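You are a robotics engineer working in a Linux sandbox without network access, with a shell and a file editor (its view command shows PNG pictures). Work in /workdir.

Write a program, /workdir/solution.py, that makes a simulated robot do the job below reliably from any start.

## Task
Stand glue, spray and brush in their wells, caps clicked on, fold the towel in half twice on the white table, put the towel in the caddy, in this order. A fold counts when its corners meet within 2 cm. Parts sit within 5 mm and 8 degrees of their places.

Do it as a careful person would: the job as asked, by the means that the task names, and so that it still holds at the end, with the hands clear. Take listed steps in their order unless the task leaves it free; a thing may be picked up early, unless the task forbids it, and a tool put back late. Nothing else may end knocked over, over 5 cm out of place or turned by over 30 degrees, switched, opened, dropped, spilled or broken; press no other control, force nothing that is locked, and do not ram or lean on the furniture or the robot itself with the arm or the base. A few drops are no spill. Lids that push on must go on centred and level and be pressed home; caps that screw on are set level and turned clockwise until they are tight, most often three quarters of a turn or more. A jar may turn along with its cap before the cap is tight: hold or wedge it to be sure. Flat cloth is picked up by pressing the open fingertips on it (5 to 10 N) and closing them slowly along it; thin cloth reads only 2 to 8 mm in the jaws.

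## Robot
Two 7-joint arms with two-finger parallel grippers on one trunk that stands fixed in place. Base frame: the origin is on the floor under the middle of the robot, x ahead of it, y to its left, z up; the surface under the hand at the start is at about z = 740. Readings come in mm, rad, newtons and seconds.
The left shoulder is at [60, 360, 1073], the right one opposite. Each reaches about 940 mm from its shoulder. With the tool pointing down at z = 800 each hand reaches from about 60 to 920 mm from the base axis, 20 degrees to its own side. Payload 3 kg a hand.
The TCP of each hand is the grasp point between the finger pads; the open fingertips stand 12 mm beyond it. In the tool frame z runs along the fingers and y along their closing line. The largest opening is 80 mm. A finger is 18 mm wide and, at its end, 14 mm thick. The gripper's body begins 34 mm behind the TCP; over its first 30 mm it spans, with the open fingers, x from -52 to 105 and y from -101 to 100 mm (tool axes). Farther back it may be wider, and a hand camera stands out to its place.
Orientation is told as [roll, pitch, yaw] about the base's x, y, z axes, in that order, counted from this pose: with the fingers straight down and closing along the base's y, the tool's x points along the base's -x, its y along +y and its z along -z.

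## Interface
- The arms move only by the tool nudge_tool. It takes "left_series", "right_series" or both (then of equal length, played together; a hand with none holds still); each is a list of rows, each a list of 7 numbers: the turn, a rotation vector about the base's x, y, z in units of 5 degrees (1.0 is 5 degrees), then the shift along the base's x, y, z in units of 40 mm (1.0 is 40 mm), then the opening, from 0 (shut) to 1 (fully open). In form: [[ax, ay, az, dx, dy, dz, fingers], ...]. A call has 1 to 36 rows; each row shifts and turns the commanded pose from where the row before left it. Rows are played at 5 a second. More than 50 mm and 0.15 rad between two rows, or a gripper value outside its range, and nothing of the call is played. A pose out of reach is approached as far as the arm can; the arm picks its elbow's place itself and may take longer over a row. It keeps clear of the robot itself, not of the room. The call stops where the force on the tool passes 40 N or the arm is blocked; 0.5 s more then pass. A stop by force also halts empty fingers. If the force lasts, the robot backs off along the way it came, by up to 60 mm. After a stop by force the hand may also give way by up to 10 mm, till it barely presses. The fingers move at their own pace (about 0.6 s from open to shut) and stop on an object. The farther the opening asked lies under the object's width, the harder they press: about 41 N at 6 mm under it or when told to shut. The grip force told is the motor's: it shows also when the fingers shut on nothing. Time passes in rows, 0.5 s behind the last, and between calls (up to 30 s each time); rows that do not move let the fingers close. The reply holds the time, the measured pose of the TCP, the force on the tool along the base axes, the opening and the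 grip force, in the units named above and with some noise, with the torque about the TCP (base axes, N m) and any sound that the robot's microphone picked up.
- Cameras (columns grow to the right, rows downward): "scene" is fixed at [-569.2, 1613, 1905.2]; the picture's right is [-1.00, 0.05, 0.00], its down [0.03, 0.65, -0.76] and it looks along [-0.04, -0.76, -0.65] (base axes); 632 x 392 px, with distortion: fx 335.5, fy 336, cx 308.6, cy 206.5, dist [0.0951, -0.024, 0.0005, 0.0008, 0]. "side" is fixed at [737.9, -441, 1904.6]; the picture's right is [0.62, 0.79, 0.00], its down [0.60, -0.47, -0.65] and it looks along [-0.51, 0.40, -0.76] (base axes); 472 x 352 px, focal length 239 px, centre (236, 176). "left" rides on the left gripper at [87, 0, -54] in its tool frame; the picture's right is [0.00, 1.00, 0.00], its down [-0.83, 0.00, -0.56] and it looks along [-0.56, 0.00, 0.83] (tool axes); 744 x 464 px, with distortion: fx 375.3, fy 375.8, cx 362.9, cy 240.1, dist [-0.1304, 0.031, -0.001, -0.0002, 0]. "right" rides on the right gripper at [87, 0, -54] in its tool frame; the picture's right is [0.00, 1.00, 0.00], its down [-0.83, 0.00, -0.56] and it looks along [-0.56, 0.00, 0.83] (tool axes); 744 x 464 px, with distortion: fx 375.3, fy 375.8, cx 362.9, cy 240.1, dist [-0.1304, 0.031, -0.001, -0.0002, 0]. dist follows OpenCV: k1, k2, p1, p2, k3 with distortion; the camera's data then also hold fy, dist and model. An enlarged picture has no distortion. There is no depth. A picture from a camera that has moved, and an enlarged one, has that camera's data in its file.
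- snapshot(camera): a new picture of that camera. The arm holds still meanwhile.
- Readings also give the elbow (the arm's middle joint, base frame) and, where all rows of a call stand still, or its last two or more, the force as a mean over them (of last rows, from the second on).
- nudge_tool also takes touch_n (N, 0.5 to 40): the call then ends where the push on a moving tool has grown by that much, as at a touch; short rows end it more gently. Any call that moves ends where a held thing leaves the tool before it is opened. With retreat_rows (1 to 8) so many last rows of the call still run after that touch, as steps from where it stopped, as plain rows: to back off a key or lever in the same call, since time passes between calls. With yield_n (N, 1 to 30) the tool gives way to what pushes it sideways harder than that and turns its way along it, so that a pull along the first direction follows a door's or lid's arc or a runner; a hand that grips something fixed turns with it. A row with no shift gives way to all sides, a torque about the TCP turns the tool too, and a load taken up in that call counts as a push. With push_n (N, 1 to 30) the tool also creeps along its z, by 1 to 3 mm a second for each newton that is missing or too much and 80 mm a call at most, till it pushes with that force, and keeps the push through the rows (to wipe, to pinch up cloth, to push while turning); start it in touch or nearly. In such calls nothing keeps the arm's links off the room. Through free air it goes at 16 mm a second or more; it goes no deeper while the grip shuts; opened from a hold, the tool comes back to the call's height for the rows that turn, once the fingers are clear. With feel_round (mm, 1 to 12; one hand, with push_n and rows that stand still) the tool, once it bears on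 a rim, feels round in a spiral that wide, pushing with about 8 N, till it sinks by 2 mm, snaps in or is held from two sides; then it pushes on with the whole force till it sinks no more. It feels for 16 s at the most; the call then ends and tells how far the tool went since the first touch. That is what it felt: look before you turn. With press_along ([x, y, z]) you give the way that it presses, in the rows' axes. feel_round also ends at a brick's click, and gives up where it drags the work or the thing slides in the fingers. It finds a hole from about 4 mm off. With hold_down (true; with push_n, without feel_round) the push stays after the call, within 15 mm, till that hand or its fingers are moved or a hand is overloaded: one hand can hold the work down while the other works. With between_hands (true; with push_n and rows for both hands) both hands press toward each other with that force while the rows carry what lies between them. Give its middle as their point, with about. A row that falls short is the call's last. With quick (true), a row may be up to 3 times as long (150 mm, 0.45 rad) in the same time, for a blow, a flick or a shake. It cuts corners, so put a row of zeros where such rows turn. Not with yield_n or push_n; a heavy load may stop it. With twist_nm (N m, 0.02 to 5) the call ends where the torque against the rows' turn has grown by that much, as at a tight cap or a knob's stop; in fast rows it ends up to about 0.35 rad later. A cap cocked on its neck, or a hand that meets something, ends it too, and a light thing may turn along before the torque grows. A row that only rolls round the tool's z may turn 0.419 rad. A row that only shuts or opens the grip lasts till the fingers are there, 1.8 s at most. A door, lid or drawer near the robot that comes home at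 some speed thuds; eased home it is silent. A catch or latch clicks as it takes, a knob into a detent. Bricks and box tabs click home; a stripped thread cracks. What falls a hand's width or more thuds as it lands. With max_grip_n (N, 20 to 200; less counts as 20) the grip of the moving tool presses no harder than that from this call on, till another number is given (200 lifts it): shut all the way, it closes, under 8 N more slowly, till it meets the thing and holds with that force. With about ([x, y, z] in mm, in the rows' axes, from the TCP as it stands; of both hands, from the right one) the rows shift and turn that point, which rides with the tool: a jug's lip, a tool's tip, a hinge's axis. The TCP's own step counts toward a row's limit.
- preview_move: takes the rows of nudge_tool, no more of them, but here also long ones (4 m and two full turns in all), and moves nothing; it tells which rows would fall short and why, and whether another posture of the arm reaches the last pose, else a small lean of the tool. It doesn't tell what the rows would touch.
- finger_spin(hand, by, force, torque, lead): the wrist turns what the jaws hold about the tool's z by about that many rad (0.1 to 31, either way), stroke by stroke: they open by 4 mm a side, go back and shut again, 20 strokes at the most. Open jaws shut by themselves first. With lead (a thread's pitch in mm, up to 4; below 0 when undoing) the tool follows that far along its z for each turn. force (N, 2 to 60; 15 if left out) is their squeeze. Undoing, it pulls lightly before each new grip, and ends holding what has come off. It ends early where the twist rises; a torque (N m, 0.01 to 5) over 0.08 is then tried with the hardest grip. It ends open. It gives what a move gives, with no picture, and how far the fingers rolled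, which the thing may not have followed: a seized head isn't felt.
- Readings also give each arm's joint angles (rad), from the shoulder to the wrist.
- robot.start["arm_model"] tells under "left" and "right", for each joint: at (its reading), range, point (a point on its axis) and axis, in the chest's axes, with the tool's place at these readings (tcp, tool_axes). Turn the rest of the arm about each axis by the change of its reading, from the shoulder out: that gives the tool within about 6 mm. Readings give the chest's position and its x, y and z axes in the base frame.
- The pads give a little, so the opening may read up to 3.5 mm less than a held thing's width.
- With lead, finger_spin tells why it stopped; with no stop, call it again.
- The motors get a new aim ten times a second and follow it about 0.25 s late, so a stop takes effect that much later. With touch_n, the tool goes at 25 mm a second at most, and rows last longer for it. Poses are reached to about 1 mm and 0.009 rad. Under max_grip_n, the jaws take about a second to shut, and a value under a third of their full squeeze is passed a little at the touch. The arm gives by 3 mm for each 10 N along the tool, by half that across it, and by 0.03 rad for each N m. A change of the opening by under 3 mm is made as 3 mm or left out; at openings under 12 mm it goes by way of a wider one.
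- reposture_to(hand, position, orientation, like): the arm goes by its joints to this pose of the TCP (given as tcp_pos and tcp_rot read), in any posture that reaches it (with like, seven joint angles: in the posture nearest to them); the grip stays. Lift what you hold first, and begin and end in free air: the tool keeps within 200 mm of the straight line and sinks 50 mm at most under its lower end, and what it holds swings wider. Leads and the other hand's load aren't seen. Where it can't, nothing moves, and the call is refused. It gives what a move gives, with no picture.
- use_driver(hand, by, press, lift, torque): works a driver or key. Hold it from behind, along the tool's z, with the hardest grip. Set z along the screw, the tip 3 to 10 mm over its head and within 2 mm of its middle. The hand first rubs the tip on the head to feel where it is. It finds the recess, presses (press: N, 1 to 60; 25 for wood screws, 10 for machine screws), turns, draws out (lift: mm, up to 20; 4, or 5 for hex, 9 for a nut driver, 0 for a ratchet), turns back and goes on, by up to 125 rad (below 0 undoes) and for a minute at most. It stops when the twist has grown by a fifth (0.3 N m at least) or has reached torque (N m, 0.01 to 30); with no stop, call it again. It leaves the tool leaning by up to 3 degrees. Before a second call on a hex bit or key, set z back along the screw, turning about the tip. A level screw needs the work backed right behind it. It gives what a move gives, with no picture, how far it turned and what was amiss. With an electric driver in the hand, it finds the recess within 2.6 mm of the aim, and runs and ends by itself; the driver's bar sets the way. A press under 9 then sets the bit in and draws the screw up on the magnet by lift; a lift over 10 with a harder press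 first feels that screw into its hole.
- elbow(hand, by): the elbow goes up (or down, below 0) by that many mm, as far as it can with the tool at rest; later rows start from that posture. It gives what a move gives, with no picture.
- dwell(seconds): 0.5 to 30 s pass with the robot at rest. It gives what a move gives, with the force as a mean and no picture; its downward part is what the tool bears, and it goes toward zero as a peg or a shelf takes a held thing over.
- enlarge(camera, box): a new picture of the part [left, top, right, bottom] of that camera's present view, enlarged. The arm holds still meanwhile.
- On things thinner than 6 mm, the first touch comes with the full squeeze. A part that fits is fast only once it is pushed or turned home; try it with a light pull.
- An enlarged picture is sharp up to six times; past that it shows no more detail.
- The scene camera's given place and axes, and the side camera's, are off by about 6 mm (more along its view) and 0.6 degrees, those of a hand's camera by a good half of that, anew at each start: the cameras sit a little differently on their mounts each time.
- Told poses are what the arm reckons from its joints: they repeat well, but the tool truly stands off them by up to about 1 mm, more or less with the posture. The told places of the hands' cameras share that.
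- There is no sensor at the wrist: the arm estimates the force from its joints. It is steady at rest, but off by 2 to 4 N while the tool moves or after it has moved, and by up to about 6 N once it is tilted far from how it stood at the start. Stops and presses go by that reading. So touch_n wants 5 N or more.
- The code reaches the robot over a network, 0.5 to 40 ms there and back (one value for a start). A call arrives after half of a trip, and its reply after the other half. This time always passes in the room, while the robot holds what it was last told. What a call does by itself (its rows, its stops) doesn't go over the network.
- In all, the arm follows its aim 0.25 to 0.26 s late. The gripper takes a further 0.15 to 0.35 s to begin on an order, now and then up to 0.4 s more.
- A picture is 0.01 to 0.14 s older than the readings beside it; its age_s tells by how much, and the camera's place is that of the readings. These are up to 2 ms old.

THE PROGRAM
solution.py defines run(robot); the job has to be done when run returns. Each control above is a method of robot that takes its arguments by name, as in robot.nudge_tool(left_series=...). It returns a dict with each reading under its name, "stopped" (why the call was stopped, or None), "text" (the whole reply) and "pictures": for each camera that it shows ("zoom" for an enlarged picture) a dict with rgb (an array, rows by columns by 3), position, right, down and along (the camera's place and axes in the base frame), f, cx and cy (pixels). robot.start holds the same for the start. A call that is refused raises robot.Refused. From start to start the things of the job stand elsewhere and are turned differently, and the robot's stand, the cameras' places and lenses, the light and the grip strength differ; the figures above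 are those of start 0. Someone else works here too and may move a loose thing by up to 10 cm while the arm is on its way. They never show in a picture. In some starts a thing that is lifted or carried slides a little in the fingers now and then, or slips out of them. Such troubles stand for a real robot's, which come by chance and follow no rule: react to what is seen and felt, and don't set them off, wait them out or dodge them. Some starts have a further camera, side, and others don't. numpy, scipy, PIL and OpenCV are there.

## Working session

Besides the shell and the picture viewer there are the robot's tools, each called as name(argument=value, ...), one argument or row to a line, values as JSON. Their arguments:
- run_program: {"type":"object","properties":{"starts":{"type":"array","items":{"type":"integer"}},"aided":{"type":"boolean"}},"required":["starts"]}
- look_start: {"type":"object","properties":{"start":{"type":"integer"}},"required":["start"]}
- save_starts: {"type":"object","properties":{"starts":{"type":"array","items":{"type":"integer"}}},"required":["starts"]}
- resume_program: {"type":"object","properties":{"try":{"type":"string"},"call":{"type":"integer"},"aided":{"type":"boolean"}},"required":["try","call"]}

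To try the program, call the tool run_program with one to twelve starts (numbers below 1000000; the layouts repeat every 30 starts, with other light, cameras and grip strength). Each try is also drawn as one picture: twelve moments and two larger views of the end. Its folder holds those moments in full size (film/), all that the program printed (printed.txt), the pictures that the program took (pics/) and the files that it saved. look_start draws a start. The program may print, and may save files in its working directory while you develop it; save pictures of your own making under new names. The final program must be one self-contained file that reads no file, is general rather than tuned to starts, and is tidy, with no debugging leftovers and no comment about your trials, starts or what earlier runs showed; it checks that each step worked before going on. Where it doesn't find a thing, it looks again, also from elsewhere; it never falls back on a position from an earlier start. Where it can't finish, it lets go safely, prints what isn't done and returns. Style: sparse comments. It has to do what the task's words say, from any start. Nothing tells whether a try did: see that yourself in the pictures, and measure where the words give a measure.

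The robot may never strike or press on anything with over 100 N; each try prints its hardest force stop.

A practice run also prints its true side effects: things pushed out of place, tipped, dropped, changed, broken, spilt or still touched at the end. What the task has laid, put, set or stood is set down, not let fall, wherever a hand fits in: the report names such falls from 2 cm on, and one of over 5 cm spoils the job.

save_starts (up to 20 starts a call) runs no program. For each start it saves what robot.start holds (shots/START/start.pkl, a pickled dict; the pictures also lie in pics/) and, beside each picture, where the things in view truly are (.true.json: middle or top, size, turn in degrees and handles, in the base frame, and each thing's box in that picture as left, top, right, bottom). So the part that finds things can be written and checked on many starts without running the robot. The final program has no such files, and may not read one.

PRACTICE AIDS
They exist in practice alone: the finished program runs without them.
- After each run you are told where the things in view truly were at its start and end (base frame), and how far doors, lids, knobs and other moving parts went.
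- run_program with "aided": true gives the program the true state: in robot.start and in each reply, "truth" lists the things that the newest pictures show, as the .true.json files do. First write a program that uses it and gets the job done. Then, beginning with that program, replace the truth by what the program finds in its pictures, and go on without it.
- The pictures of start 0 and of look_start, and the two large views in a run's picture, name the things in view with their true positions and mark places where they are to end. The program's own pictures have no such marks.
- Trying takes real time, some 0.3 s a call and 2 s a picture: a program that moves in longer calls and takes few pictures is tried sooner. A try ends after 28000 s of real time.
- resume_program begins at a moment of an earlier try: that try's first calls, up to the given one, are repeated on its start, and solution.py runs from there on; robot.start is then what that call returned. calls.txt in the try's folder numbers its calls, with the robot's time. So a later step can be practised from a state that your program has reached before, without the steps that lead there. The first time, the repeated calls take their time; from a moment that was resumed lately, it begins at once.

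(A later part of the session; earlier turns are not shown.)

```bash
cd /workdir; cat src/f_towel.py
```

```text
# ---------------------------------------------------------------- the towel's outline

WIDTH = 315.0
PRESS = 751.0
PATIENCE = 9.0
LEAN = (-19, -19)


class Tip:
    """A point of the outline that juts out, with the two straight stretches that leave it."""

    def __init__(self, border, k):
        self.p, self.arms, self.runs, middles, wobble = border[k], [], [], [], []
        for way in (1, -1):
            side = border[(k + way * np.arange(6, 345)) % len(border)]
            middle = side[:30].mean(0)
            arm = np.linalg.svd(side[:30] - middle)[2][0]
            arm *= np.sign(arm @ (middle - self.p))
            wobble.append(np.std((side[:30] - middle) @ np.cross(arm, UP)))
            bends = [abs((side[:n] - side[0]) @ np.cross(unit(side[n] - side[0]), UP)).max() > 2.5 + n / 60
                     for n in range(20, len(side), 4)]
            self.runs.append(side[16 + 4 * (bends + [True]).index(True)] - self.p)
            self.arms.append(arm)
            middles.append(middle)
        self.angle = (heading(self.arms[1]) - heading(self.arms[0])) % 360
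        along = np.linalg.lstsq(np.c_[self.arms[0], -self.arms[1]], middles[1] - middles[0], rcond=None)[0]
        self.blunt = np.linalg.norm(border - middles[0] - along[0] * self.arms[0], axis=1).min()
        self.wobble = max(wobble)
        self.chance = (0.1 + 0.85 * math.exp(-((self.angle - 90) / 15) ** 2) * math.exp(-(self.wobble / 2.5) ** 2))

    def normal(self, k):
        return np.cross(self.arms[k], UP) * (1 - 2 * k)

    def holds(self):
        """Places to nip it, each with the way out over the edge and its worth."""
        out = -unit(self.arms[0] + self.arms[1])
        along = 18 / math.tan(math.radians(min(self.angle, 100) / 2))
        beside = [(self.p + along * self.arms[k], self.normal(k), 1.0) for k in (0, 1)]
        return beside + [(self.p - 4 * out, out, 0.85)]


class Sheet:
    """The towel's outline on the table, counter-clockwise in steps of a millimetre."""

    def __init__(self, view, chart, blob, whole):
        self.view, self.whole, self.area = view, whole, blob.sum() * chart.cell ** 2 / WIDTH ** 2
        self.middle = at(chart.place(np.argwhere(blob).mean(0)[::-1])[0], 0)
        line = ndimage.gaussian_filter1d(np.pad(chart.place(outline(blob)), ((0, 0), (0, 1))), 1.5, axis=0, mode="wrap")
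        way = np.r_[0, np.cumsum(np.linalg.norm(np.diff(line, axis=0), axis=1))]
        self.border = np.column_stack([np.interp(np.arange(way[-1]), way, column) for column in line.T])
        self.tips = [Tip(self.border, k) for k in self.bends(22, 145)]
        self.box = np.pad(cv2.boxPoints(cv2.minAreaRect(self.border[:, :2].astype(np.float32))), ((0, 0), (0, 1))).astype(float)
        self.sides = np.sort([norm(self.box[k] - self.box[1]) for k in (0, 2)])
        self.corners = np.array([self.border[np.argmax(self.border @ (b - self.box.mean(0)))] for b in self.box])

    def bends(self, arm, angle):
        """Where the outline, taken over arms of that length, juts out with less than that angle."""
        ahead, behind = (np.roll(self.border, k, 0) - self.border for k in (-arm, arm))
        bend = np.degrees(np.arctan2(behind[:, 1], behind[:, 0]) - np.arctan2(ahead[:, 1], ahead[:, 0])) % 360
        return np.flatnonzero((bend == ndimage.minimum_filter1d(bend, 2 * arm - 3, mode="wrap")) & (bend < angle))

    def ragged(self, corner):
        """How far apart the corners of the layers are that show near a corner."""
        tips = [p for p in self.border[self.bends(4, 152)] if norm(p - corner) < 70]
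        return max((norm(a - b) for a, b in itertools.combinations(tips, 2)), default=0.0)

    def creased(self, corner):
        """The steepest shading on the cloth near a corner."""
        chart = Chart(corner[:2] - 90, corner[:2] + 90, 1.0)
        light = cv2.GaussianBlur(np.log(self.view.sample(self.view.image, chart.points(TABLE + 5)).mean(2) + 0.02), (0, 0), 1.5)
        cloth = cv2.fillPoly(np.zeros(light.shape, np.uint8), [chart.index(self.border)[:, ::-1].astype(np.int32)], 1)
        return np.percentile(np.hypot(*np.gradient(light))[ndimage.distance_transform_edt(cloth) > 9], 99)

    def grazing(self, out):
        """How far the outline goes in a direction, and how far the ray that grazes it there runs for each mm that it falls."""
        reach = (self.border @ out).max()
        return vec(reach, (reach - self.view.eye @ out) / (self.view.eye[2] - TABLE - 2))

    def squared(self, corner):
        """Where the straight parts of the two sides that lead to a corner would meet."""
        k = np.linalg.norm(self.border - corner, axis=1).argmin()
        lines = [cv2.fitLine(self.border[(k + way * np.arange(22, 110)) % len(self.border), :2].astype(np.float32),
                             cv2.DIST_L1, 0, 0.01, 0.01)[:, 0] for way in (1, -1)]
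        along = np.linalg.lstsq(np.c_[lines[0][:2], -lines[1][:2]], lines[1][2:] - lines[0][2:], rcond=None)[0]
        return at(lines[0][2:] + along[0] * lines[0][:2], 0)

    def ends(self, way):
        """The far and the near corners along a way, each by the hand on whose side it lies."""
        corners = sorted(map(self.squared, self.corners), key=lambda p: -p @ way)
        return [dict(zip(HANDS, sorted(pair, key=lambda p: p @ np.cross(way, UP)))) for pair in (corners[:2], corners[2:])]

    def axis(self, wish):
        """The direction of a side that comes nearest to the wished one."""
        return max((unit(a - b) for a, b in zip(self.box, np.roll(self.box, 1, 0))), key=lambda way: way @ wish)

    def lengthwise(self):
        way = unit(max((self.box[k] - self.box[1] for k in (0, 2)), key=norm))
        return way if way[1] > 0 else -way

    def blunt(self):
        """How far each corner falls short of the rectangle round the towel."""
        return np.linalg.norm(self.box - self.corners, axis=1)

    def shear(self):
        far, near = self.ends(self.axis(vec(1, 0, 0)))
        return sum(near[h] - far[h] for h in HANDS) @ unit(far["left"] - far["right"] + near["left"] - near["right"]) / 2

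    def shaped(self, folds, slack=1.0):
        """Whether it has the size of a towel with so many even folds."""
        sides = WIDTH / vec(1 + (folds > 0), 1 + (folds > 1))
        return (abs(self.sides - sides - 1.5).max() < 9 * slack and self.area * 2 ** folds > 1 - 0.07 * slack
                and self.blunt().max() < 45 * slack)


def find_sheet(view, far, z=TABLE + 2, reach=400):
    chart = Chart(view.eye[:2] - reach, (min(view.eye[0] + reach, far), view.eye[1] + reach), 1.0)
    level = chart.points(z)
    orange = view.sample(255 * view.tones["orange"].astype(np.uint8), level) > 127
    found = blobs(cv2.morphologyEx(orange.astype(np.uint8), cv2.MORPH_CLOSE, np.ones((3, 3))), 6000)
    if not found:
        return None
    unseen = ndimage.binary_dilation(view.sample(view.open.astype(np.uint8), level) == 0, iterations=4)
    return Sheet(view, chart, ndimage.binary_fill_holes(found[0]), not (unseen & found[0]).any())


# ---------------------------------------------------------------- handling the towel

def nip_axes(out, side, tilt=0.0, dip=3.0):
    """Fingers closing across an edge that faces `out`, the outer one lower, the camera to the left (1) or right (-1)."""
    return turn(np.cross(UP, out), dip) @ tool(heading(out) - 90 * side, tilt)


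def gap(poses, opening=44):
    """The least distance between the two hands."""
    left, right = (p + hand_points(opening) @ axes.T for p, axes in poses.values())
    return cKDTree(left).query(right, distance_upper_bound=60)[0].min()


def abreast(middle, across, span, tilts, turns=(0, 0)):
    """Both hands with their cameras outward; `across` is the heading from the right one to the left one."""
    return {h: (middle + SIDE[h] * toward(across) * span / 2, tool(across - 180 * (h == "left") + turns[k], tilts[k]))
            for k, h in enumerate(HANDS)}


def raised(poses, z, apart=0.0):
    middle = np.mean([p for p, _ in poses.values()], 0)
    return {h: (at(p + apart * unit(p - middle), z), axes) for h, (p, axes) in poses.items()}


class Folder:
    def __init__(self, bench):
        self.bench, self.rig = bench, bench.rig
        self.place = vec(bench.near + 220, -230, 0)
        self.start = max(bench.near + 20, 372)
        self.side = next((y for y in range(70, -150, -5) if self.side_fits(y)), -150)
        self.laid, self.began = False, self.rig.read["time"]

    # ------------------------------------------------------------ room and reach

    def fits(self, h, p, axes, opening=44):
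        if not (within_reach(h, p, axes) and within_reach(h, at(p, 860), axes)):
            return False
        skin = hand_points(opening)
        points = p + skin @ axes.T
        fingers = skin[:, 2] > -12
        return (self.bench.caddy.level(points[fingers], 8).max() == TABLE and points[fingers, 0].min() > self.bench.near + 2
                and self.bench.headroom(points[~fingers], self.bench.things(), 10) > 5)

    def side_fits(self, y):
        """Whether the towel's left side, and the left hand on it, stay clear of the caddy."""
        side = np.linspace((self.start - 20, y, PRESS), (self.start + WIDTH + 40, y, PRESS), 14)
        return self.bench.caddy.level(side, 22).max() == TABLE and all(
            self.bench.room((p + (0, 10, 12), tool(-90)), 44, self.bench.things(), 15) > 5 for p in side)

    def leaning(self, middle, across, span):
        """The least outward lean that keeps the wrists apart and the hands within reach."""
        least = np.clip((250 - span) / 8, 0, 17)
        options = [(-min(least + extra, 20), -least) for extra in (0, 6, 12, 18)]
        return next((tilts for tilts in options if within_reach("left", *abreast(middle, across, span, tilts)["left"])), options[-1])

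    def grips(self, h, holds, yaw, least):
        """Poses for nipping at one of the holds, each with its worth, the best first."""
        found = []
        for (p, out, worth), side in itertools.product(holds, (-1, 1)):
            change = abs(wrap(heading(out) - 90 * side - yaw))
            if change < 100:
                for tilt in (-least, -least - 9, -20):
                    pose = (at(p - 12 * out, PRESS - 0.1 * tilt), nip_axes(out, side, max(tilt, -20), 1))
                    if self.fits(h, *pose):
                        found.append((worth * (1 - (change / 200) ** 2), pose))
                        break
        return sorted(found, key=lambda grip: -grip[0])

    # ------------------------------------------------------------ looking and gripping

    def make_way(self, h):
        self.part()
        self.rig.straighten(OTHER[h])
        self.rig.stand_by(OTHER[h])
        self.rig.straighten(h)

    def look(self, height=500):
        self.make_way("right")
        around = itertools.cycle([(0, 0, 0), (0, -200, 0), (0, 200, 0)])
        for attempt in range(5):
            p = np.clip(self.place, (400, -450, 0), (620, 50, 0))
            view = self.bench.overlook("right", p, min(height + 60 * attempt, 600), 90 - 45 * (attempt % 3))
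            sheet = find_sheet(view, self.bench.far)
            self.place = sheet.middle if sheet else vec(self.bench.near + 220, -230, 0) + next(around)
            if sheet and sheet.whole:
                draw_sheet(self.rig, view, sheet)  #D
                return sheet
        raise Failed("the towel was not found")

    def approach(self, poses):
        return self.rig.glide(raised(poses, 890, 25)) + [raised(poses, 815)]

    def go(self, legs, **options):
        stop = self.rig.play(legs, **options)
        if stop:
            raise Failed(f"the hands were stopped: {stop}")

    def press(self, poses, jaw, force=8):
        """Sets the open fingertips on the cloth with about 8 N."""
        rig = self.rig
        self.go(self.approach(poses) + [{h: (p + 14 * UP, None, jaw) for h, (p, _) in poses.items()} | {"speed": 100}])
        lag = {h: np.clip(rig.aim[h][0] - rig.pos(h), -2, 2) for h in poses}
        free = {h: rig.force(h)[2] for h in poses}
        rig.play([{h: (p + lag[h] + 3.5 * UP,) for h, (p, _) in poses.items()}], speed=30)
        push = {h: rig.force(h)[2] - free[h] for h in poses}
        rig.play([{h: (rig.aim[h][0] + (0.3 * (push[h] - force) if push[h] > 4.5 else -1.1 - 0.3 * force) * UP,) for h in poses}], speed=25)
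        X['before'] = {h: round(rig.force(h)[2] - free[h], 1) for h in poses}  #D

    def nip(self, poses, jaw=40, force=8):
        """Pinches the cloth up; returns whether every hand holds it."""
        rig = self.rig
        self.press(poses, jaw, force)
        rig.play([{h: (None, None, 0) for h in poses}], max_grip_n=40)
        rig.play([{h: (rig.aim[h][0] + 3 * UP, None, 0) for h in poses}, {**{h: () for h in poses}, "rows": 2}], max_grip_n=200)
        niplog(rig, poses, X['before'])  #D
        return self.holding(poses)

    def holding(self, hands):
        return all(self.rig.width(h) > 0.8 for h in hands)

    def let_go(self, hands, jaw=30, away=(0, 0, 0)):
        rig = self.rig
        rig.play([{h: (None, None, jaw) for h in hands}])
        rig.play([{h: (rig.aim[h][0] + away,) for h in hands},
                  {h: (at(rig.aim[h][0] + away, max(rig.aim[h][0][2], 795)),) for h in hands}], speed=100)

    def part(self):
        """Takes the hands up and apart."""
        rig = self.rig
        if max(rig.aim[h][0][2] for h in HANDS) < 880:
            rig.play([{h: (p + (0, -40 * (h == "right"), 0), axes) for h, (p, axes) in raised(rig.aim, 890, 15).items()}])

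    # ------------------------------------------------------------ spreading

    def lay(self, span, tilts, y, top, end, rolls, beyond):
        edge, low = self.bench.near, max(815, top - 190)
        path = [(min(edge + 140, self.rig.aim["right"][0][0]), top, 0.5), *[(edge - beyond, top, 1)] * 4, (edge - beyond, top - 105, 1),
                (edge + 110, low, 1), (edge + 150, max(810, low - 30), 0.9), (end - 62, 795, 0.45), (end - 22, 772, 0.2), (end, 762, 0)]
        return [{h: (p, turn((0, 1, 0), part * roll) @ axes)
                 for roll, (h, (p, axes)) in zip(rolls, abreast(vec(x, y, z), 90, span, tilts).items())} for x, z, part in path]

    def lane_fits(self, legs):
        """Whether the left hand, and the cloth's side beside it, pass the caddy."""
        poses = [leg["left"] for leg in legs]
        between = [pose for a, b in zip(poses, poses[1:]) for pose in sweep("left", a, b, 3)]
        side = np.linspace(at(poses[1][0], PRESS), at(poses[-1][0], PRESS), 14) + (20, 18, 0)
        return (self.bench.caddy.level(side, 18).max() == TABLE
                and all(self.bench.room(pose, 30, self.bench.things(), 12) > 5 for pose in between))

    def over_edge(self, span, lean, y, top, end):
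        """Ways to let the hanging cloth down beyond the table's edge and draw it over that, which keeps its hems straight."""
        for beyond, rolls, tilts in itertools.product((35, 22, 10), ((25, 45), (45, 45), (10, 55)),
                                                      (lean, (lean[0] / 2, 1.2 * lean[1]), (-20, lean[1]))):
            lanes = [self.lay(span, tilts, lane, top, end, rolls, beyond) for lane in np.arange(max(y, -399), -400, -10)]
            yield next(filter(self.lane_fits, lanes), lanes[-1])

    def drape(self, poses, length, end, ways=()):
        """Draws the hanging cloth over the table toward the robot, then away from it, and leaves it there."""
        rig, top = self.rig, TABLE + length + 25
        x = max(end - length - 110, 280)
        rig.play([poses(590, top + 5), poses(590, top + 5) | {"rows": 4}, poses(530, top - 35), poses(450, top - 80),
                  poses(375, top - 150), poses(x + 40, top - 40), poses(x, top + 5)], speed=200)
        path = [(x + 40, top - 30), (x + 130, top - 50), (end - 55, 798), (end - 25, 778), (end, 768)]
        legs = next((legs for legs in ways if self.holding(HANDS) and rig.can(legs, 40)), None)
        log('DRAPE', 'edge' if legs else 'plain')  #D
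        if not legs or rig.play(legs, speed=160, spin=0.11):
            rig.play([poses(*point) for point in path], speed=220)
        laid = {h: (p + (3, 0, 0), axes) for h, (p, axes) in rig.aim.items() if h in poses(0, 0)}
        self.let_go(laid, away=(20, 0, 0))
        self.iron(lambda ahead, z: {h: (at(p + (20 + ahead, 0, 0), z), axes) for h, (p, axes) in laid.items()})

    def iron(self, poses, back=35):
        """The front fingertip skims the cloth, turns over what is folded back from a crease, and presses it flat."""
        def tip(ahead, z, speed):
            return {h: (p + 5 * abs(axes[2, 2] + 1) ** 0.5 * UP, axes, 44) for h, (p, axes) in poses(ahead - 36, z).items()} | {"speed": speed}

        self.rig.play([tip(-back, 795, 150), tip(-back, 762, 100), tip(5 - back, 756.5, 30), tip(-8, 756.5, 40), tip(5, 758, 40),
                       tip(15, 753, 25), tip(15, 753, 25), tip(15, 815, 120)])

    def smooth(self, corner, out, blunt):
        """Strokes out a corner that is turned up."""
        for h in HANDS[::-1]:
            for _, (p, axes) in self.grips(h, [(corner - 22 * out, out, 1)], easy_yaw(h, corner), 0)[:1]:
                mark('smooth', [p])  #D
                self.make_way(h)
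                self.go(self.approach({h: (p - 40 * out, axes)}))
                return self.iron(lambda ahead, z: {h: (at(corner + (ahead - 12) * out, z), axes)}, 1.45 * blunt + 3)

    def by_one(self, pose, **nip):
        """Hangs the towel from one place, which leaves a true corner trailing."""
        rig, end, y = self.rig, min(self.start + 440, self.bench.far - 85), self.side - WIDTH / 2
        mark('one', [pose[0]])  #D
        if not self.nip({"right": pose}, **nip):
            self.let_go(["right"])
            return False
        rig.move("right", at(pose[0], 900))
        rig.play([{"right": pose} for pose in sweep("right", rig.aim["right"], (vec(420, y, 1080), tool(90)))])
        self.drape(lambda x, z: {"right": (vec(x, y, z), tool(90))}, 380, end)
        self.place, self.laid = vec(end - 210, y, 0), True
        return True

    def by_tip(self, sheet):
        for tip in sorted(sheet.tips, key=lambda tip: -tip.chance - norm(tip.p - sheet.middle) / 200):
            for _, pose in self.grips("right", tip.holds(), 50, 0)[:1]:
                return self.by_one(pose)
        raise Failed("no part of the towel can be gripped")

    def unfold(self, sheet):
        """Hangs a folded towel from the open corner of its top layer alone."""
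        corner = min(sheet.corners, key=lambda p: p @ vec(2, -1, 0))
        p = at(corner + 42 * unit(sheet.middle - corner), PRESS + 2)
        return any(self.by_one((p, tool(90)), jaw=jaw, force=force) for jaw, force in ((30, 6), (40, 8)))

    def pairs(self, sheet):
        """Pairs of holds with how much nearer to flat the towel is likely to get by them."""
        square = abs(sheet.sides - WIDTH).max() < 15 and sheet.area > 0.8
        chance = {tip: max(tip.chance, square * (0.9 - np.linalg.norm(sheet.box - tip.p, axis=1).min() / 80))
                  * (1 if not self.laid or tip.p[0] < sheet.middle[0] else 0.7) for tip in sheet.tips}
        for a, b in itertools.combinations(sheet.tips, 2):
            span = norm(a.p - b.p)
            joined = any(norm(one.p + run - other.p) < 25 for one, other in ((a, b), (b, a)) for run in one.runs)
            both = chance[a] * chance[b]
            worth = (0.25 * max(chance[a], chance[b]) + 0.05) * min(span / WIDTH, 1)
            if abs(span - WIDTH + 5) < 20 and (joined or square):
                worth += max(both, 0.4 * max(chance[a], chance[b]))
            else:
                worth += both * (0.15 if span > WIDTH + 15 else 0.5)
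            yield worth, a.holds(), b.holds()
        for tip, k in itertools.product(sheet.tips, (0, 1)):
            length, along = norm(tip.runs[k]), unit(tip.runs[k])
            if 150 < length < WIDTH + 10:
                out = np.cross(along, UP) * (1 - 2 * k)
                yield 0.75 * chance[tip] * length / WIDTH, tip.holds(), [(tip.p + (length - 15) * along, out, 1.0)]

    def best_pair(self, sheet):
        rig, found = self.rig, []
        for worth, *pair in self.pairs(sheet):
            for holds in (pair, pair[::-1]):
                line = holds[0][0][0] - holds[1][0][0]
                skew = wrap(heading(line) - 90)
                if norm(line) > 125 and abs(skew) < 108:
                    least = np.clip((250 - norm(line)) / 8, 0, 17)
                    grips = [self.grips(h, options, skew - 90 * SIDE[h], least) for h, options in zip(HANDS, holds)]
                    both = [(worth * a * b * (1 - (skew / 400) ** 2), {"left": left, "right": right})
                            for (a, left), (b, right) in itertools.product(*grips)]
                    found += sorted((each for each in both if gap(each[1]) > 18), key=lambda each: -each[0])[:3]
        for worth, poses in sorted(found, key=lambda pair: -pair[0])[:24]:
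            if rig.can(self.approach(poses) + [poses] + self.hoist(poses), 120):
                log('  pair', round(worth, 2))  #D
                return poses
        return None

    def hoist(self, poses):
        """Legs that lift both hands from their holds to side by side over the free part of the table."""
        left, right = (p for p, _ in poses.values())
        across, span = 90 + wrap(heading(left - right) - 90), norm(left - right)
        own = [angles(h, *poses[h]) for h in HANDS]
        middle = vec(430, self.side - max(span, WIDTH) / 2, 1060)
        first = np.r_[(left + right)[:2] / 2, 830, across, span, own[0][1], own[1][1],
                      wrap(own[0][0] - across + 180), wrap(own[1][0] - across)]
        last = np.r_[middle, 90, span, self.leaning(middle, 90, span), 0, 0]
        return [abreast(q[:3], q[3], q[4], q[5:7], q[7:]) for q in np.linspace(first, last, 4)]

    def by_pair(self, poses):
        """Lifts the towel by two holds, draws it taut between them and lays it down again."""
        rig = self.rig
        mark('two', [p for p, _ in poses.values()])  #D
        if not self.nip(poses):
            return self.let_go(HANDS)
        rig.play(self.hoist(poses), spin=0.12)
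        middle, span = (rig.aim["left"][0] + rig.aim["right"][0]) / 2, norm(rig.aim["left"][0] - rig.aim["right"][0])
        last = np.r_[middle, 90, span, self.leaning(middle, 90, span)]
        rig.play([abreast(last[:3], 90, 1.45 * WIDTH, last[5:7])], touch_n=7)
        if not self.holding(HANDS): log('NOTE lost')  #D
        taut = norm(rig.pos("left") - rig.pos("right"))
        log('TAUT', round(span), round(taut), rig.force('left'), rig.force('right'), rig.width('left'), rig.width('right'))  #D
        span = min(taut - 8, self.side - self.bench.right - 125)
        y = min(self.side - 15 - span / 2, max(self.side - WIDTH / 2 - 20, self.bench.right + 125 + span / 2))
        length = math.hypot(300, max(0, 290 - taut)) if taut < 340 else 260
        end = self.start + min(length - 10, 320)
        tilts = self.leaning(vec(end, y, 762), 90, span)
        rig.play([abreast(last[:3], 90, span, last[5:7])], speed=60)
        ways = itertools.islice(self.over_edge(span, tilts, y, 1070, end), 9 * (abs(taut - 285) < 15))
        self.drape(lambda x, z: abreast(vec(x, y, z), 90, span, tilts), length, end, ways)
        self.place, self.laid = vec(end - 135, y, 0), True

    def rise(self, sheet, corners, back, height, tilt, jaw):
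        """How high the highest of some corners stands, from a second, low view across the towel."""
        target, way = np.mean(corners, 0), sheet.axis(vec(1, 0, 0))
        out = unit(target - sheet.middle)
        axes = tool(heading(out), tilt)
        pose = at(target - back * out, TABLE + height) - axes @ LENS, axes
        if self.rig.reaches("right", self.rig.route("right", self.rig.aim["right"], pose, 900)):
            self.rig.travel("right", *pose, jaw, height=900)
            seen = find_sheet(self.rig.look("right"), self.bench.far, reach=520)
            if seen:
                diagonals = [unit(sum(np.sign((p - sheet.middle) @ side) * side for side in (way, np.cross(UP, way)))) for p in corners]
                log('RISE', [round(2 + np.divide(*(seen.grazing(d) - sheet.grazing(d))), 1) for d in diagonals], [I(p[:2]) for p in corners])  #D
                return 2 + max(np.divide(*(seen.grazing(d) - sheet.grazing(d))) for d in diagonals)
        log('NOTE no rise view')  #D
        return 0.0

    def curl(self, sheet):
        """How high the near corners stand, which will end on the outside of the folds."""
        way = sheet.axis(vec(1, 0, 0))
        corners = sorted(sheet.box, key=lambda p: p @ way)[:2]
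        return self.rise(sheet, corners, min(390, 775 - np.mean(corners, 0)[0]), 280, 0, 0)

    def slack(self):
        """The longer the work lasts, the less is asked of it."""
        return (self.rig.read["time"] - self.began) / 300

    def spread(self, sheet):
        """Works on the towel until it lies flat and open, with its near corners lying down."""
        stroked, flaws = False, 0
        while self.slack() < PATIENCE:
            flat, blunt = sheet.shaped(0), sheet.blunt()
            cornered = flat and blunt.max() < 15 + self.slack()
            if cornered and abs(sheet.shear()) < 11 + flaws and self.curl(sheet) < 7 + flaws:
                return sheet
            flaws += cornered
            stroked = flat and not (cornered or stroked)
            if stroked:
                for corner, short in zip(sheet.box[blunt >= 15], blunt[blunt >= 15]):
                    self.smooth(corner, unit(corner - sheet.middle), short)
            elif poses := self.best_pair(sheet):
                self.by_pair(poses)
            else:
                self.by_tip(sheet)
            sheet = self.look()
        raise Failed("the towel could not be spread out")
```

```bash
cd /workdir; cat src/h_carry.py src/i_run.py src/d_bench.py; cat dev/e60.py dev/sl.sh dev/fl.sh
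```

```text
# ---------------------------------------------------------------- bringing the folded towel into the tray

NIP = 89.0
# Ways in from the caddy's -x side, each with a cost: x, y of the packet's middle and the heading of its closed corner.
HOME = (-7, -19, 45)
ENTRIES = [
    (0, [(-208, -218, 45), HOME]),
    (100, [(-250, -55, 0), (-105, -55, 5), (-45, -45, 28), HOME]),
    (300, [(-45, -250, 90), (-45, -115, 85), (-33, -55, 62), HOME]),
    (200, [(-215, 45, -60), (-165, -15, -38), (-95, -45, -5), (-40, -38, 25), HOME]),
]


def steps(track):
    """A track of (x, y, heading) in steps of at most 25 mm and 8 degrees."""
    parts = [np.linspace(a, b, 2 + int(max(norm((b - a)[:2]) / 25, abs(b[2] - a[2]) / 8)))[1:] for a, b in zip(track, track[1:])]
    return np.vstack([track[:1], *parts])


def square(state, half=81.0):
    return np.array([at(state, TABLE) + half * 2 ** 0.5 * toward(state[2] + a) for a in range(0, 360, 90)])


def eased(h, p, axes):
    """The pose, leaning toward or away from the shoulder just as far as the reach asks."""
    across = np.cross(at(p - shoulder(h), 0), UP)
    poses = ((p, turn(across, lean) @ axes) for lean in sorted(range(-24, 31, 2), key=abs))
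    return next((pose for pose in poses if 230 < stretch(h, *pose) < 660), (p, axes))


class Carrier:
    """Moves the twice-folded towel without hanging it up, which would part its corners."""

    def __init__(self, folder):
        self.folder, self.bench, self.rig = folder, folder.bench, folder.rig
        self.state = vec(*folder.place[:2], -45)

    def look(self):
        """Finds the packet anew, keeping track of its closed corner."""
        for height in (330, 430, 560):
            p = at(self.state, TABLE + height)
            h = "left" if p[1] > -20 else "right"
            self.folder.make_way(h)
            yaws = heading(p - shoulder(h)) - SIDE[h] * vec(0, 45, 90, 135)
            yaw = min(yaws, key=lambda yaw: abs(stretch(h, p - tool(yaw, 25) @ LENS, tool(yaw, 25)) - 480))
            view = self.bench.overlook(h, p, height, yaw)
            sheet = find_sheet(view, self.bench.far + 60, min(self.bench.caddy.level(p), FLOOR) + 5)
            if sheet:
                middle = sheet.box.mean(0)
                self.state = vec(*middle[:2], self.state[2] + wrap(heading(sheet.box[0] - sheet.box[1]) + 45 - self.state[2], 90))
                if sheet.whole:
                    draw_sheet(self.rig, view, sheet); log('STATE', self.state.round(), 'local', self.bench.caddy.local(middle)[:2].round(), round(wrap(self.state[2] - self.bench.caddy.pose[2]))); rel(self.rig, 'look')  #D
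                    return sheet
        raise Failed("the folded towel was not found")

    def free(self, h, pose, opening, wrist):
        skin = hand_points(opening)
        body = pose[0] + skin[skin[:, 2] < -12] @ pose[1].T
        return within_reach(h, *pose, wrist) and stretch(h, *pose) < 672 and self.bench.headroom(body, self.bench.things(), 6) > 2

    def prefix(self, h, poses, opening, wrist=155):
        """How many of the poses the hand can go through."""
        yaws = [angles(h, *pose)[0] for pose in poses]
        return next((k for k, pose in enumerate(poses)
                     if abs(yaws[k] - yaws[max(k - 1, 0)]) > 90 or not self.free(h, pose, opening, wrist)), len(poses))

    # ------------------------------------------------------------ sliding under two fingertips

    def way_to(self, goal):
        """A track on the table that keeps the packet off the caddy."""
        caddy, start = self.bench.caddy, self.state
        goal = vec(*goal[:2], start[2] + wrap(goal[2] - start[2]))
        track = np.linspace(start, goal, 12)
        for state in track[1:-1]:
            away = unit(at(state, 0) - caddy.place((0, 30, 0)))[:2]
            while caddy.level(np.vstack([np.linspace(a, b, 6) for a, b in zip(square(state), np.roll(square(state), 1, 0))]), 14).max() > TABLE:
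                state[:2] += 4 * away
        return steps(track)

    def slide(self, track):
        """Slides the packet as far along the track as one hold allows."""
        rig, z = self.rig, min(self.bench.caddy.level(at(track[0], 0)), FLOOR) + 18
        options = []
        for h, yaw, tilt in itertools.product(HANDS, range(0, 360, 30), (0, 15, 28)):
            poses = [(at(state, z - 0.02 * tilt), tool(yaw + state[2] - track[0, 2], tilt)) for state in track]
            count = self.prefix(h, poses, FULL)
            if count > 1:
                strain = max(abs(stretch(h, *pose) - 470) / 200 + abs(angles(h, *pose)[0] - easy_yaw(h, pose[0])) / 150 for pose in poses[:count])
                options.append((3 * count / len(track) + 2 * (count == len(track)) - tilt / 30 - strain / 3, h, poses[:count]))
        for _, h, poses in sorted(options, key=lambda option: -option[0])[:12]:
            self.folder.make_way(h)
            if rig.can(self.folder.approach({h: poses[0]}) + [{h: pose} for pose in poses[::2] + poses[-1:]]):
                log('SLIDE', h, len(poses), len(track), angles(h, *poses[0]).round(), angles(h, *poses[-1]).round())  #D
                mark = self.folder.hover({h: poses[0]}, FULL)[h]
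                self.folder.bear(h, *mark, 8)
                offset = rig.aim[h][0] - poses[0][0]
                rig.play([{h: (p + offset, axes)} for p, axes in poses[1:]], speed=130)
                rig.move(h, at(rig.aim[h][0], 890), speed=150)
                self.state = track[len(poses) - 1].copy()
                return
        raise Failed("the folded towel is out of reach")

    # ------------------------------------------------------------ drawing it over the rim

    def draw_poses(self, track, yaw, tilt, lean):
        """The left hand on the packet's closed corner: nipping, along the track, and setting down clear of the wells."""
        def hold(state, z, tilt):
            return at(state, z) + NIP * toward(state[2]), tool(state[2] + yaw, tilt)

        p, axes = hold(track[0], 16, tilt)
        along = [eased("left", *hold(state, 800, lean * np.clip(1.8 - norm((state - track[-1])[:2]) / 90, 0, 1))) for state in track[1:]]
        return [(p + self.bench.caddy.level(p) * UP, axes), *along, eased("left", *hold(track[-1], FLOOR + 18 - lean / 12, lean))]

    def entries(self):
        """The ways into the tray that the hand can follow, the best first."""
        bench, caddy, found = self.bench, self.bench.caddy, []
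        for (cost, way), mirror in itertools.product(ENTRIES, (1, -1)):
            track = steps(np.array([(*caddy.place((mirror * x, y, 0))[:2], caddy.pose[2] + 90 + mirror * (a - 90)) for x, y, a in way]))
            approach = self.way_to(track[0])
            corners = np.vstack([square(state)[:, 0] for state in np.vstack([approach, track])])
            beyond = np.maximum([bench.near - corners.min(), 3 * (corners.max() - bench.far - 15), track[0, 1] - caddy.pose[1] - 40], 0).sum()
            length = np.linalg.norm(np.diff(approach[:, :2], axis=0), axis=1).sum()
            for tilt, askew, lean in itertools.product((0, 12, -12, 24), (0, 12, -12), (-12, 0)):
                grip = (90 * mirror + askew, tilt, lean)
                poses = self.draw_poses(track, *grip)
                if self.prefix("left", poses, 52, 163) == len(poses):
                    found.append((length + 8 * beyond + 10 * abs(tilt) + 5 * abs(askew) + cost, track, grip))
                    break
        log('ENTRIES', [(round(f[0]), caddy.local(at(f[1][0], 0))[:2].round().tolist(), *f[2:]) for f in sorted(found, key=lambda entry: entry[0])[:4]])  #D
        return [entry[1:] for entry in sorted(found, key=lambda entry: entry[0])]

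    def draw_in(self, track, grip):
        rig, folder, h = self.rig, self.folder, "left"
        start = self.state + (0, 0, track[0, 2] - self.state[2] - wrap(track[0, 2] - self.state[2]))
        track = track + np.clip(np.linspace(1, -1, len(track)), 0, 1)[:, None] * (start - track[0])
        first, *poses, (end, axes) = self.draw_poses(track, *grip)
        folder.make_way(h)
        folder.bear(h, *folder.hover({h: first}, 52)[h], 11)
        rig.grip(h, 0, max_grip_n=40)
        rig.move(h, at(first[0], 795) + 8 * toward(start[2]), speed=80, max_grip_n=200)
        rel(rig, 'nipped')  #D
        if not folder.holding([h]):
            return folder.let_go([h])
        stop = rig.play([{h: pose} for pose in poses], speed=125)
        rel(rig, 'dragged')  #D
        if stop or not folder.holding([h]):
            log('NOTE drag', stop)  #D
            self.state = track[np.linalg.norm([p - rig.pos(h) for p, _ in poses], axis=1).argmin()].copy()
            return folder.let_go([h])
        slope = abs(axes[2, 1])
        rig.move(h, end + max(10, 20 * slope) * UP, axes, speed=50)
        if slope < 0.1:
            folder.bear(h, end, rig.force(h)[2], 7)
        rig.grip(h, 48)
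        rig.move(h, at(end, 890), speed=120)
        self.state = track[-1].copy()

    def run(self):
        self.folder.make_way("left")
        self.bench.measure_caddy("left")
        caddy, sheet = self.bench.caddy, self.look()
        for track, grip in self.entries()[:1]:
            for _ in range(10):
                off = np.linalg.norm(track[:, :2] - self.state[:2], axis=1)
                if (caddy.level(sheet.border) > TABLE).mean() > 0.12:
                    self.draw_in(track[min(off.argmin(), len(track) - 2):], grip)
                elif off[0] < 15 and abs(wrap(self.state[2] - track[0, 2])) < 12:
                    log('STAGED at call', _N[0])  #D
                    self.draw_in(track, grip)
                else:
                    self.slide(self.way_to(track[0]))
                sheet = self.look()
                if abs(caddy.local(at(self.state, 0))[:2]).max() < 28:
                    return sheet
        raise Failed("the towel could not be brought into the tray")


# ---------------------------------------------------------------- the job

def run(robot):
    rig = Rig(robot)
    bench = Bench(rig)
    due = ["standing glue, spray and brush in their wells, caps on", "folding the towel twice", "putting the towel in the caddy"]
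    try:
        rig.stand_by("left")
        rig.look("left")
        bench.measure_table()
        Stower(bench).run()
        log('STOWED at call', _N[0], rig.read['time'])  #D
        due.pop(0)
        folder = Folder(bench)
        folder.run()
        due.pop(0)
        packet = Carrier(folder).run()
        log('IN TRAY', packet.sides.round(), round(packet.area, 3), packet.blunt().round(), rig.read['time'])  #D
        if not packet.shaped(2, 1.5):
            raise Failed("its folds have shifted")
        due.pop(0)
    except (Failed, robot.Refused) as trouble:
        log('FAILED', trouble)  #D
        print(f"Not done: {'; '.join(due)} ({trouble}).")
    try:
        rig.set_down()
        for h in HANDS:
            rig.park(h)
    except (Failed, robot.Refused) as trouble:
        print(f"The hands are not clear: {trouble}.")


# ---------------------------------------------------------------- the table and what is on it

ORDER = ("glue", "spray", "brush", "glue cap", "spray cap")
DEPTH = 580.0  # of the strip of table that is used


@functools.cache
def hand_points(opening):
    """Points on the skin of the fingers, gripper, camera and wrist, in the tool's axes."""
    near = opening / 2
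    boxes = [(-32, 32, -101, 101, -105, -34), (-53, -30, -19, 19, -82, -43), (30, 105, -22, 22, -80, -40),
             (-50, 50, -50, 50, -260, -105)]
    for s in (-1, 1):
        boxes += [(-9, 9, s * near, s * (near + 14), -10, TIP), (-11, 11, s * near, s * (near + 27), -34, -10)]
    points = []
    for box in boxes:
        lines = [np.linspace(a, b, 2 + int(abs(b - a) / 14)) for a, b in zip(box[::2], box[1::2])]
        grid = np.stack(np.meshgrid(*lines, indexing="ij"), -1)
        skin = np.ones(grid.shape[:3], bool)
        skin[1:-1, 1:-1, 1:-1] = False
        points.append(grid[skin])
    return np.vstack(points)


def table_limits(view):
    """The table's near edge and where other things begin on its far and right sides, or None."""
    light = cv2.GaussianBlur(np.log(view.image.mean(2) + 0.05), (0, 0), 1.2)
    smooth = cv2.erode(((np.hypot(*np.gradient(light)) < 0.025) & view.tones["white"] & view.open).astype(np.uint8), None)
    chart = Chart(view.eye[:2] - (350, 600), view.eye[:2] + (550, 300), 4.0)
    level = chart.points(TABLE)
    found = blobs(cv2.morphologyEx(view.sample(smooth, level), cv2.MORPH_OPEN, np.ones((3, 3))), 10000)
    if not found:
        return None
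    bare = found[0]
    ahead = np.where(bare, chart.x, np.nan)[:, (abs(chart.y[0] - view.eye[1]) < 80) & bare.any(0)]
    near, far = np.median(np.nanmin(ahead, 0)) - 5, np.median(np.nanmax(ahead, 0)) + 5
    towel = ndimage.binary_dilation(view.sample(view.tones["orange"].astype(np.uint8), level), iterations=8)
    unseen = ndimage.binary_dilation(view.sample(view.open.astype(np.uint8), level) == 0, iterations=4)
    taken = ndimage.binary_opening(~bare & ~towel & ~unseen, iterations=3) & (abs(chart.x - near - 220) < 180)
    right = chart.y[taken & (chart.y < view.eye[1] - 120)].max(initial=chart.y.min())
    return (near, min(far, near + DEPTH), right) if far - near > 450 else None


class Bench:
    """What is known of the table, the caddy and its things."""

    def __init__(self, rig):
        self.rig, self.caddy = rig, None
        self.near = self.far = self.right = None
        self.done, self.loose = set(), {}

    def standing(self):
        return {name: stowed(name, self.caddy, name + " cap" in self.done) for name in WELLS if name in self.done}

    def things(self, but=None):
        return [thing for name, thing in (self.standing() | self.loose).items() if name != but]

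    def headroom(self, points, things, margin=3.0):
        """How far the points stay above whatever is under them."""
        under = np.maximum.reduce([self.caddy.level(points, margin), 825 * (points[:, 1] < self.right + margin),
                                   np.minimum(TABLE + 1.4 * (points[:, 0] + margin - self.far), 1015)])
        low = points[:, 2] < 900
        if things and low.any():
            discs = np.vstack([thing.discs() for thing in things])
            over = np.linalg.norm(points[low, None, :2] - discs[:, :2], axis=2) < discs[:, 3] + margin + 5
            under[low] = np.maximum(under[low], (over * discs[:, 2]).max(1))
        return float((points[:, 2] - under).min())

    def room(self, pose, opening, things, margin=3.0):
        return self.headroom(pose[0] + hand_points(opening) @ pose[1].T, things, margin)

    def overlook(self, h, p, height, yaw):
        """A picture from straight above a place."""
        axes = tool(yaw, 25)
        self.rig.travel(h, at(p, TABLE + height) - axes @ LENS, axes, FULL, height=880)
        return self.rig.look(h)

    def measure_table(self):
        for x, y in ((490, -230), (450, -300), (560, -150)):
            limits = table_limits(self.overlook("right", (x, y), 580, 0))
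            if limits:
                self.near, self.far, self.right = limits
                return
        raise Failed("the table was not found")

    def vantages(self, h, target, wishes):
        """Pictures of a place, for each wish (yaw, tilt, distance) from as near that yaw as the arm allows."""
        rig, views, used = self.rig, [], []
        for yaw, tilt, distance in wishes:
            for change in (0, -30, 30, -60, 60, -90, -120, 90):
                axes = tool(SIDE[h] * (yaw + change), tilt)
                p = target - distance * axes @ vec(-0.45, 0, 0.89) - axes @ LENS
                fresh = all(abs(yaw + change - a) > 50 or tilt != b for a, b in used)
                if fresh and 300 < norm((p - shoulder(h))[:2]) < 760 and rig.reaches(h, rig.route(h, rig.aim[h], (p, axes), 910)):
                    rig.travel(h, p, axes, FULL)
                    views.append(rig.look(h))
                    used.append((yaw + change, tilt))
                    break
        return views

    def seek_caddy(self, h):
        places = [self.caddy.place((0, 30, 0))] if self.caddy else []
        for p in places + [(470, 180), (540, 380), (500, -50), (620, 200), (400, 450), (500, -300)]:
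            for view in self.vantages(h, at(p, TABLE), [(0, 28, 500)]):
                caddy = find_caddy(view, self.caddy if self.done else None)
                if caddy:
                    self.caddy = caddy
                    return
        raise Failed("the caddy was not found")

    def measure_caddy(self, h, distance=330, yaw=0):
        """Fixes the caddy's pose from two close pictures, and returns them."""
        for attempt in range(4):
            if attempt or not self.caddy:
                self.seek_caddy(h)
            wishes = [(yaw - 25 * attempt - more, 0, distance + 15 * attempt) for more in (0, 75)]
            views = self.vantages(h, self.caddy.place((0, 40, BLOCK)), wishes)
            if len(views) > 1 and not (self.done or self.rig.cameras[h].tuned):
                self.rig.cameras[h].tune(views, self.caddy)
            poses = [fit.pose for view in views if (fit := self.caddy.refined(view))]
            if len(poses) >= (1 if attempt else 2) and norm(poses[0][:2] - poses[-1][:2]) < 5 + 3 * attempt:
                self.caddy = Caddy(np.mean(poses, 0))
                return views
        raise Failed("the caddy could not be measured")
def main(robot):
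    g, b = resumed(robot); f = Folder(b)
    b.loose = true_bench(g).loose; b.done = set()
    X['jaw'] = variant([44, 41]); X['once'] = 1; X['gate'] = 99
    g.stand_by("left")
    look = f.look
    def limited(*a):
        if g.read['time'] > 300 and not X.get('strip'): raise Failed('late')
        if g.read['time'] > 480: raise Failed('late')
        return look(*a)
    f.look = limited
    ff = f.first_fold
    def first(s):
        X['strip'] = 1; return ff(s)
    f.first_fold = first
    f.attempt()
#!/bin/bash
cd /workdir; for d in runs/${1}_start${2:-*}; do echo "== $d"; python3 - $d/log.txt <<'PY' | sed 's/array//; s/the commanded.*//' | cut -c1-${W:-150}
import sys,re
pend=[]
for l in open(sys.argv[1]):
    l=l.rstrip()
    if l.startswith('#'): continue
    if re.match(r'  (found|hollow|agree)',l): pend.append(l.strip()); continue
    if l.startswith('==='): name=l[4:].strip(); continue
    if re.search('plan|draw out|pressed|TROUBLE',l) and pend:
        mine=[p for p in pend if re.match(r'\w+ %s (?!cap)'%name,p)]
        print('  '+name+': '+' | '.join(re.sub(r'\w+ %s '%name,lambda m:m[0][0]+' ',p) for p in mine[-5:]).replace('  ',' ').replace('array','')); pend=[]
    if re.search('TROUBLE|NOTE|plan|TRUE|CRASH|STOWED',l): print(l.split('| caddy')[0])
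PY
done
#!/bin/bash
cd /workdir; r=$1; shift
for s in "$@"; do echo == $s; grep -E "^(VAR|DRAPE|TAUT|SHEET|RISE|FLAT|STRIP|FOLDED|TAKE up|AGAIN|REL PACK|REL dragged|IN TRAY|EVEN|NOTE|CRASH|FAILED|ACT|   own)" runs/${r}_start$s/log.txt | grep -v straightened | sed 's/np.float64//g' | awk '/^   own/{match($0,/\[\[.*\]\]/); o=substr($0,RSTART,RLENGTH); gsub(/\[-?[0-9]+, -?[0-9]+, /,"",o); gsub(/[][,]/,"",o); n=split(o,z," "); o="z"; for(i=1;i<=n;i++) o=o" "z[i]-740; next} /^ACT/{a=a" "$2; next} /^TAUT/{t=$3; next} /^DRAPE/{d=$2; next} /^SHEET/{sub(/SHEET /,""); sub(/area /,""); gsub(/\. /," "); gsub(/\.\]/,"]"); gsub(/  +/," "); print a,t,d,"|",$0,o; t="";d="";a=""; next} /^RISE/{sub(/\] \[\[.*/,"]")} /^FOLDED/{print $1,$2,$6,$7; next} /^TAKE/{sub(/\[\[.*\]\]/,"")} {print}' | cut -c1-120; done
```

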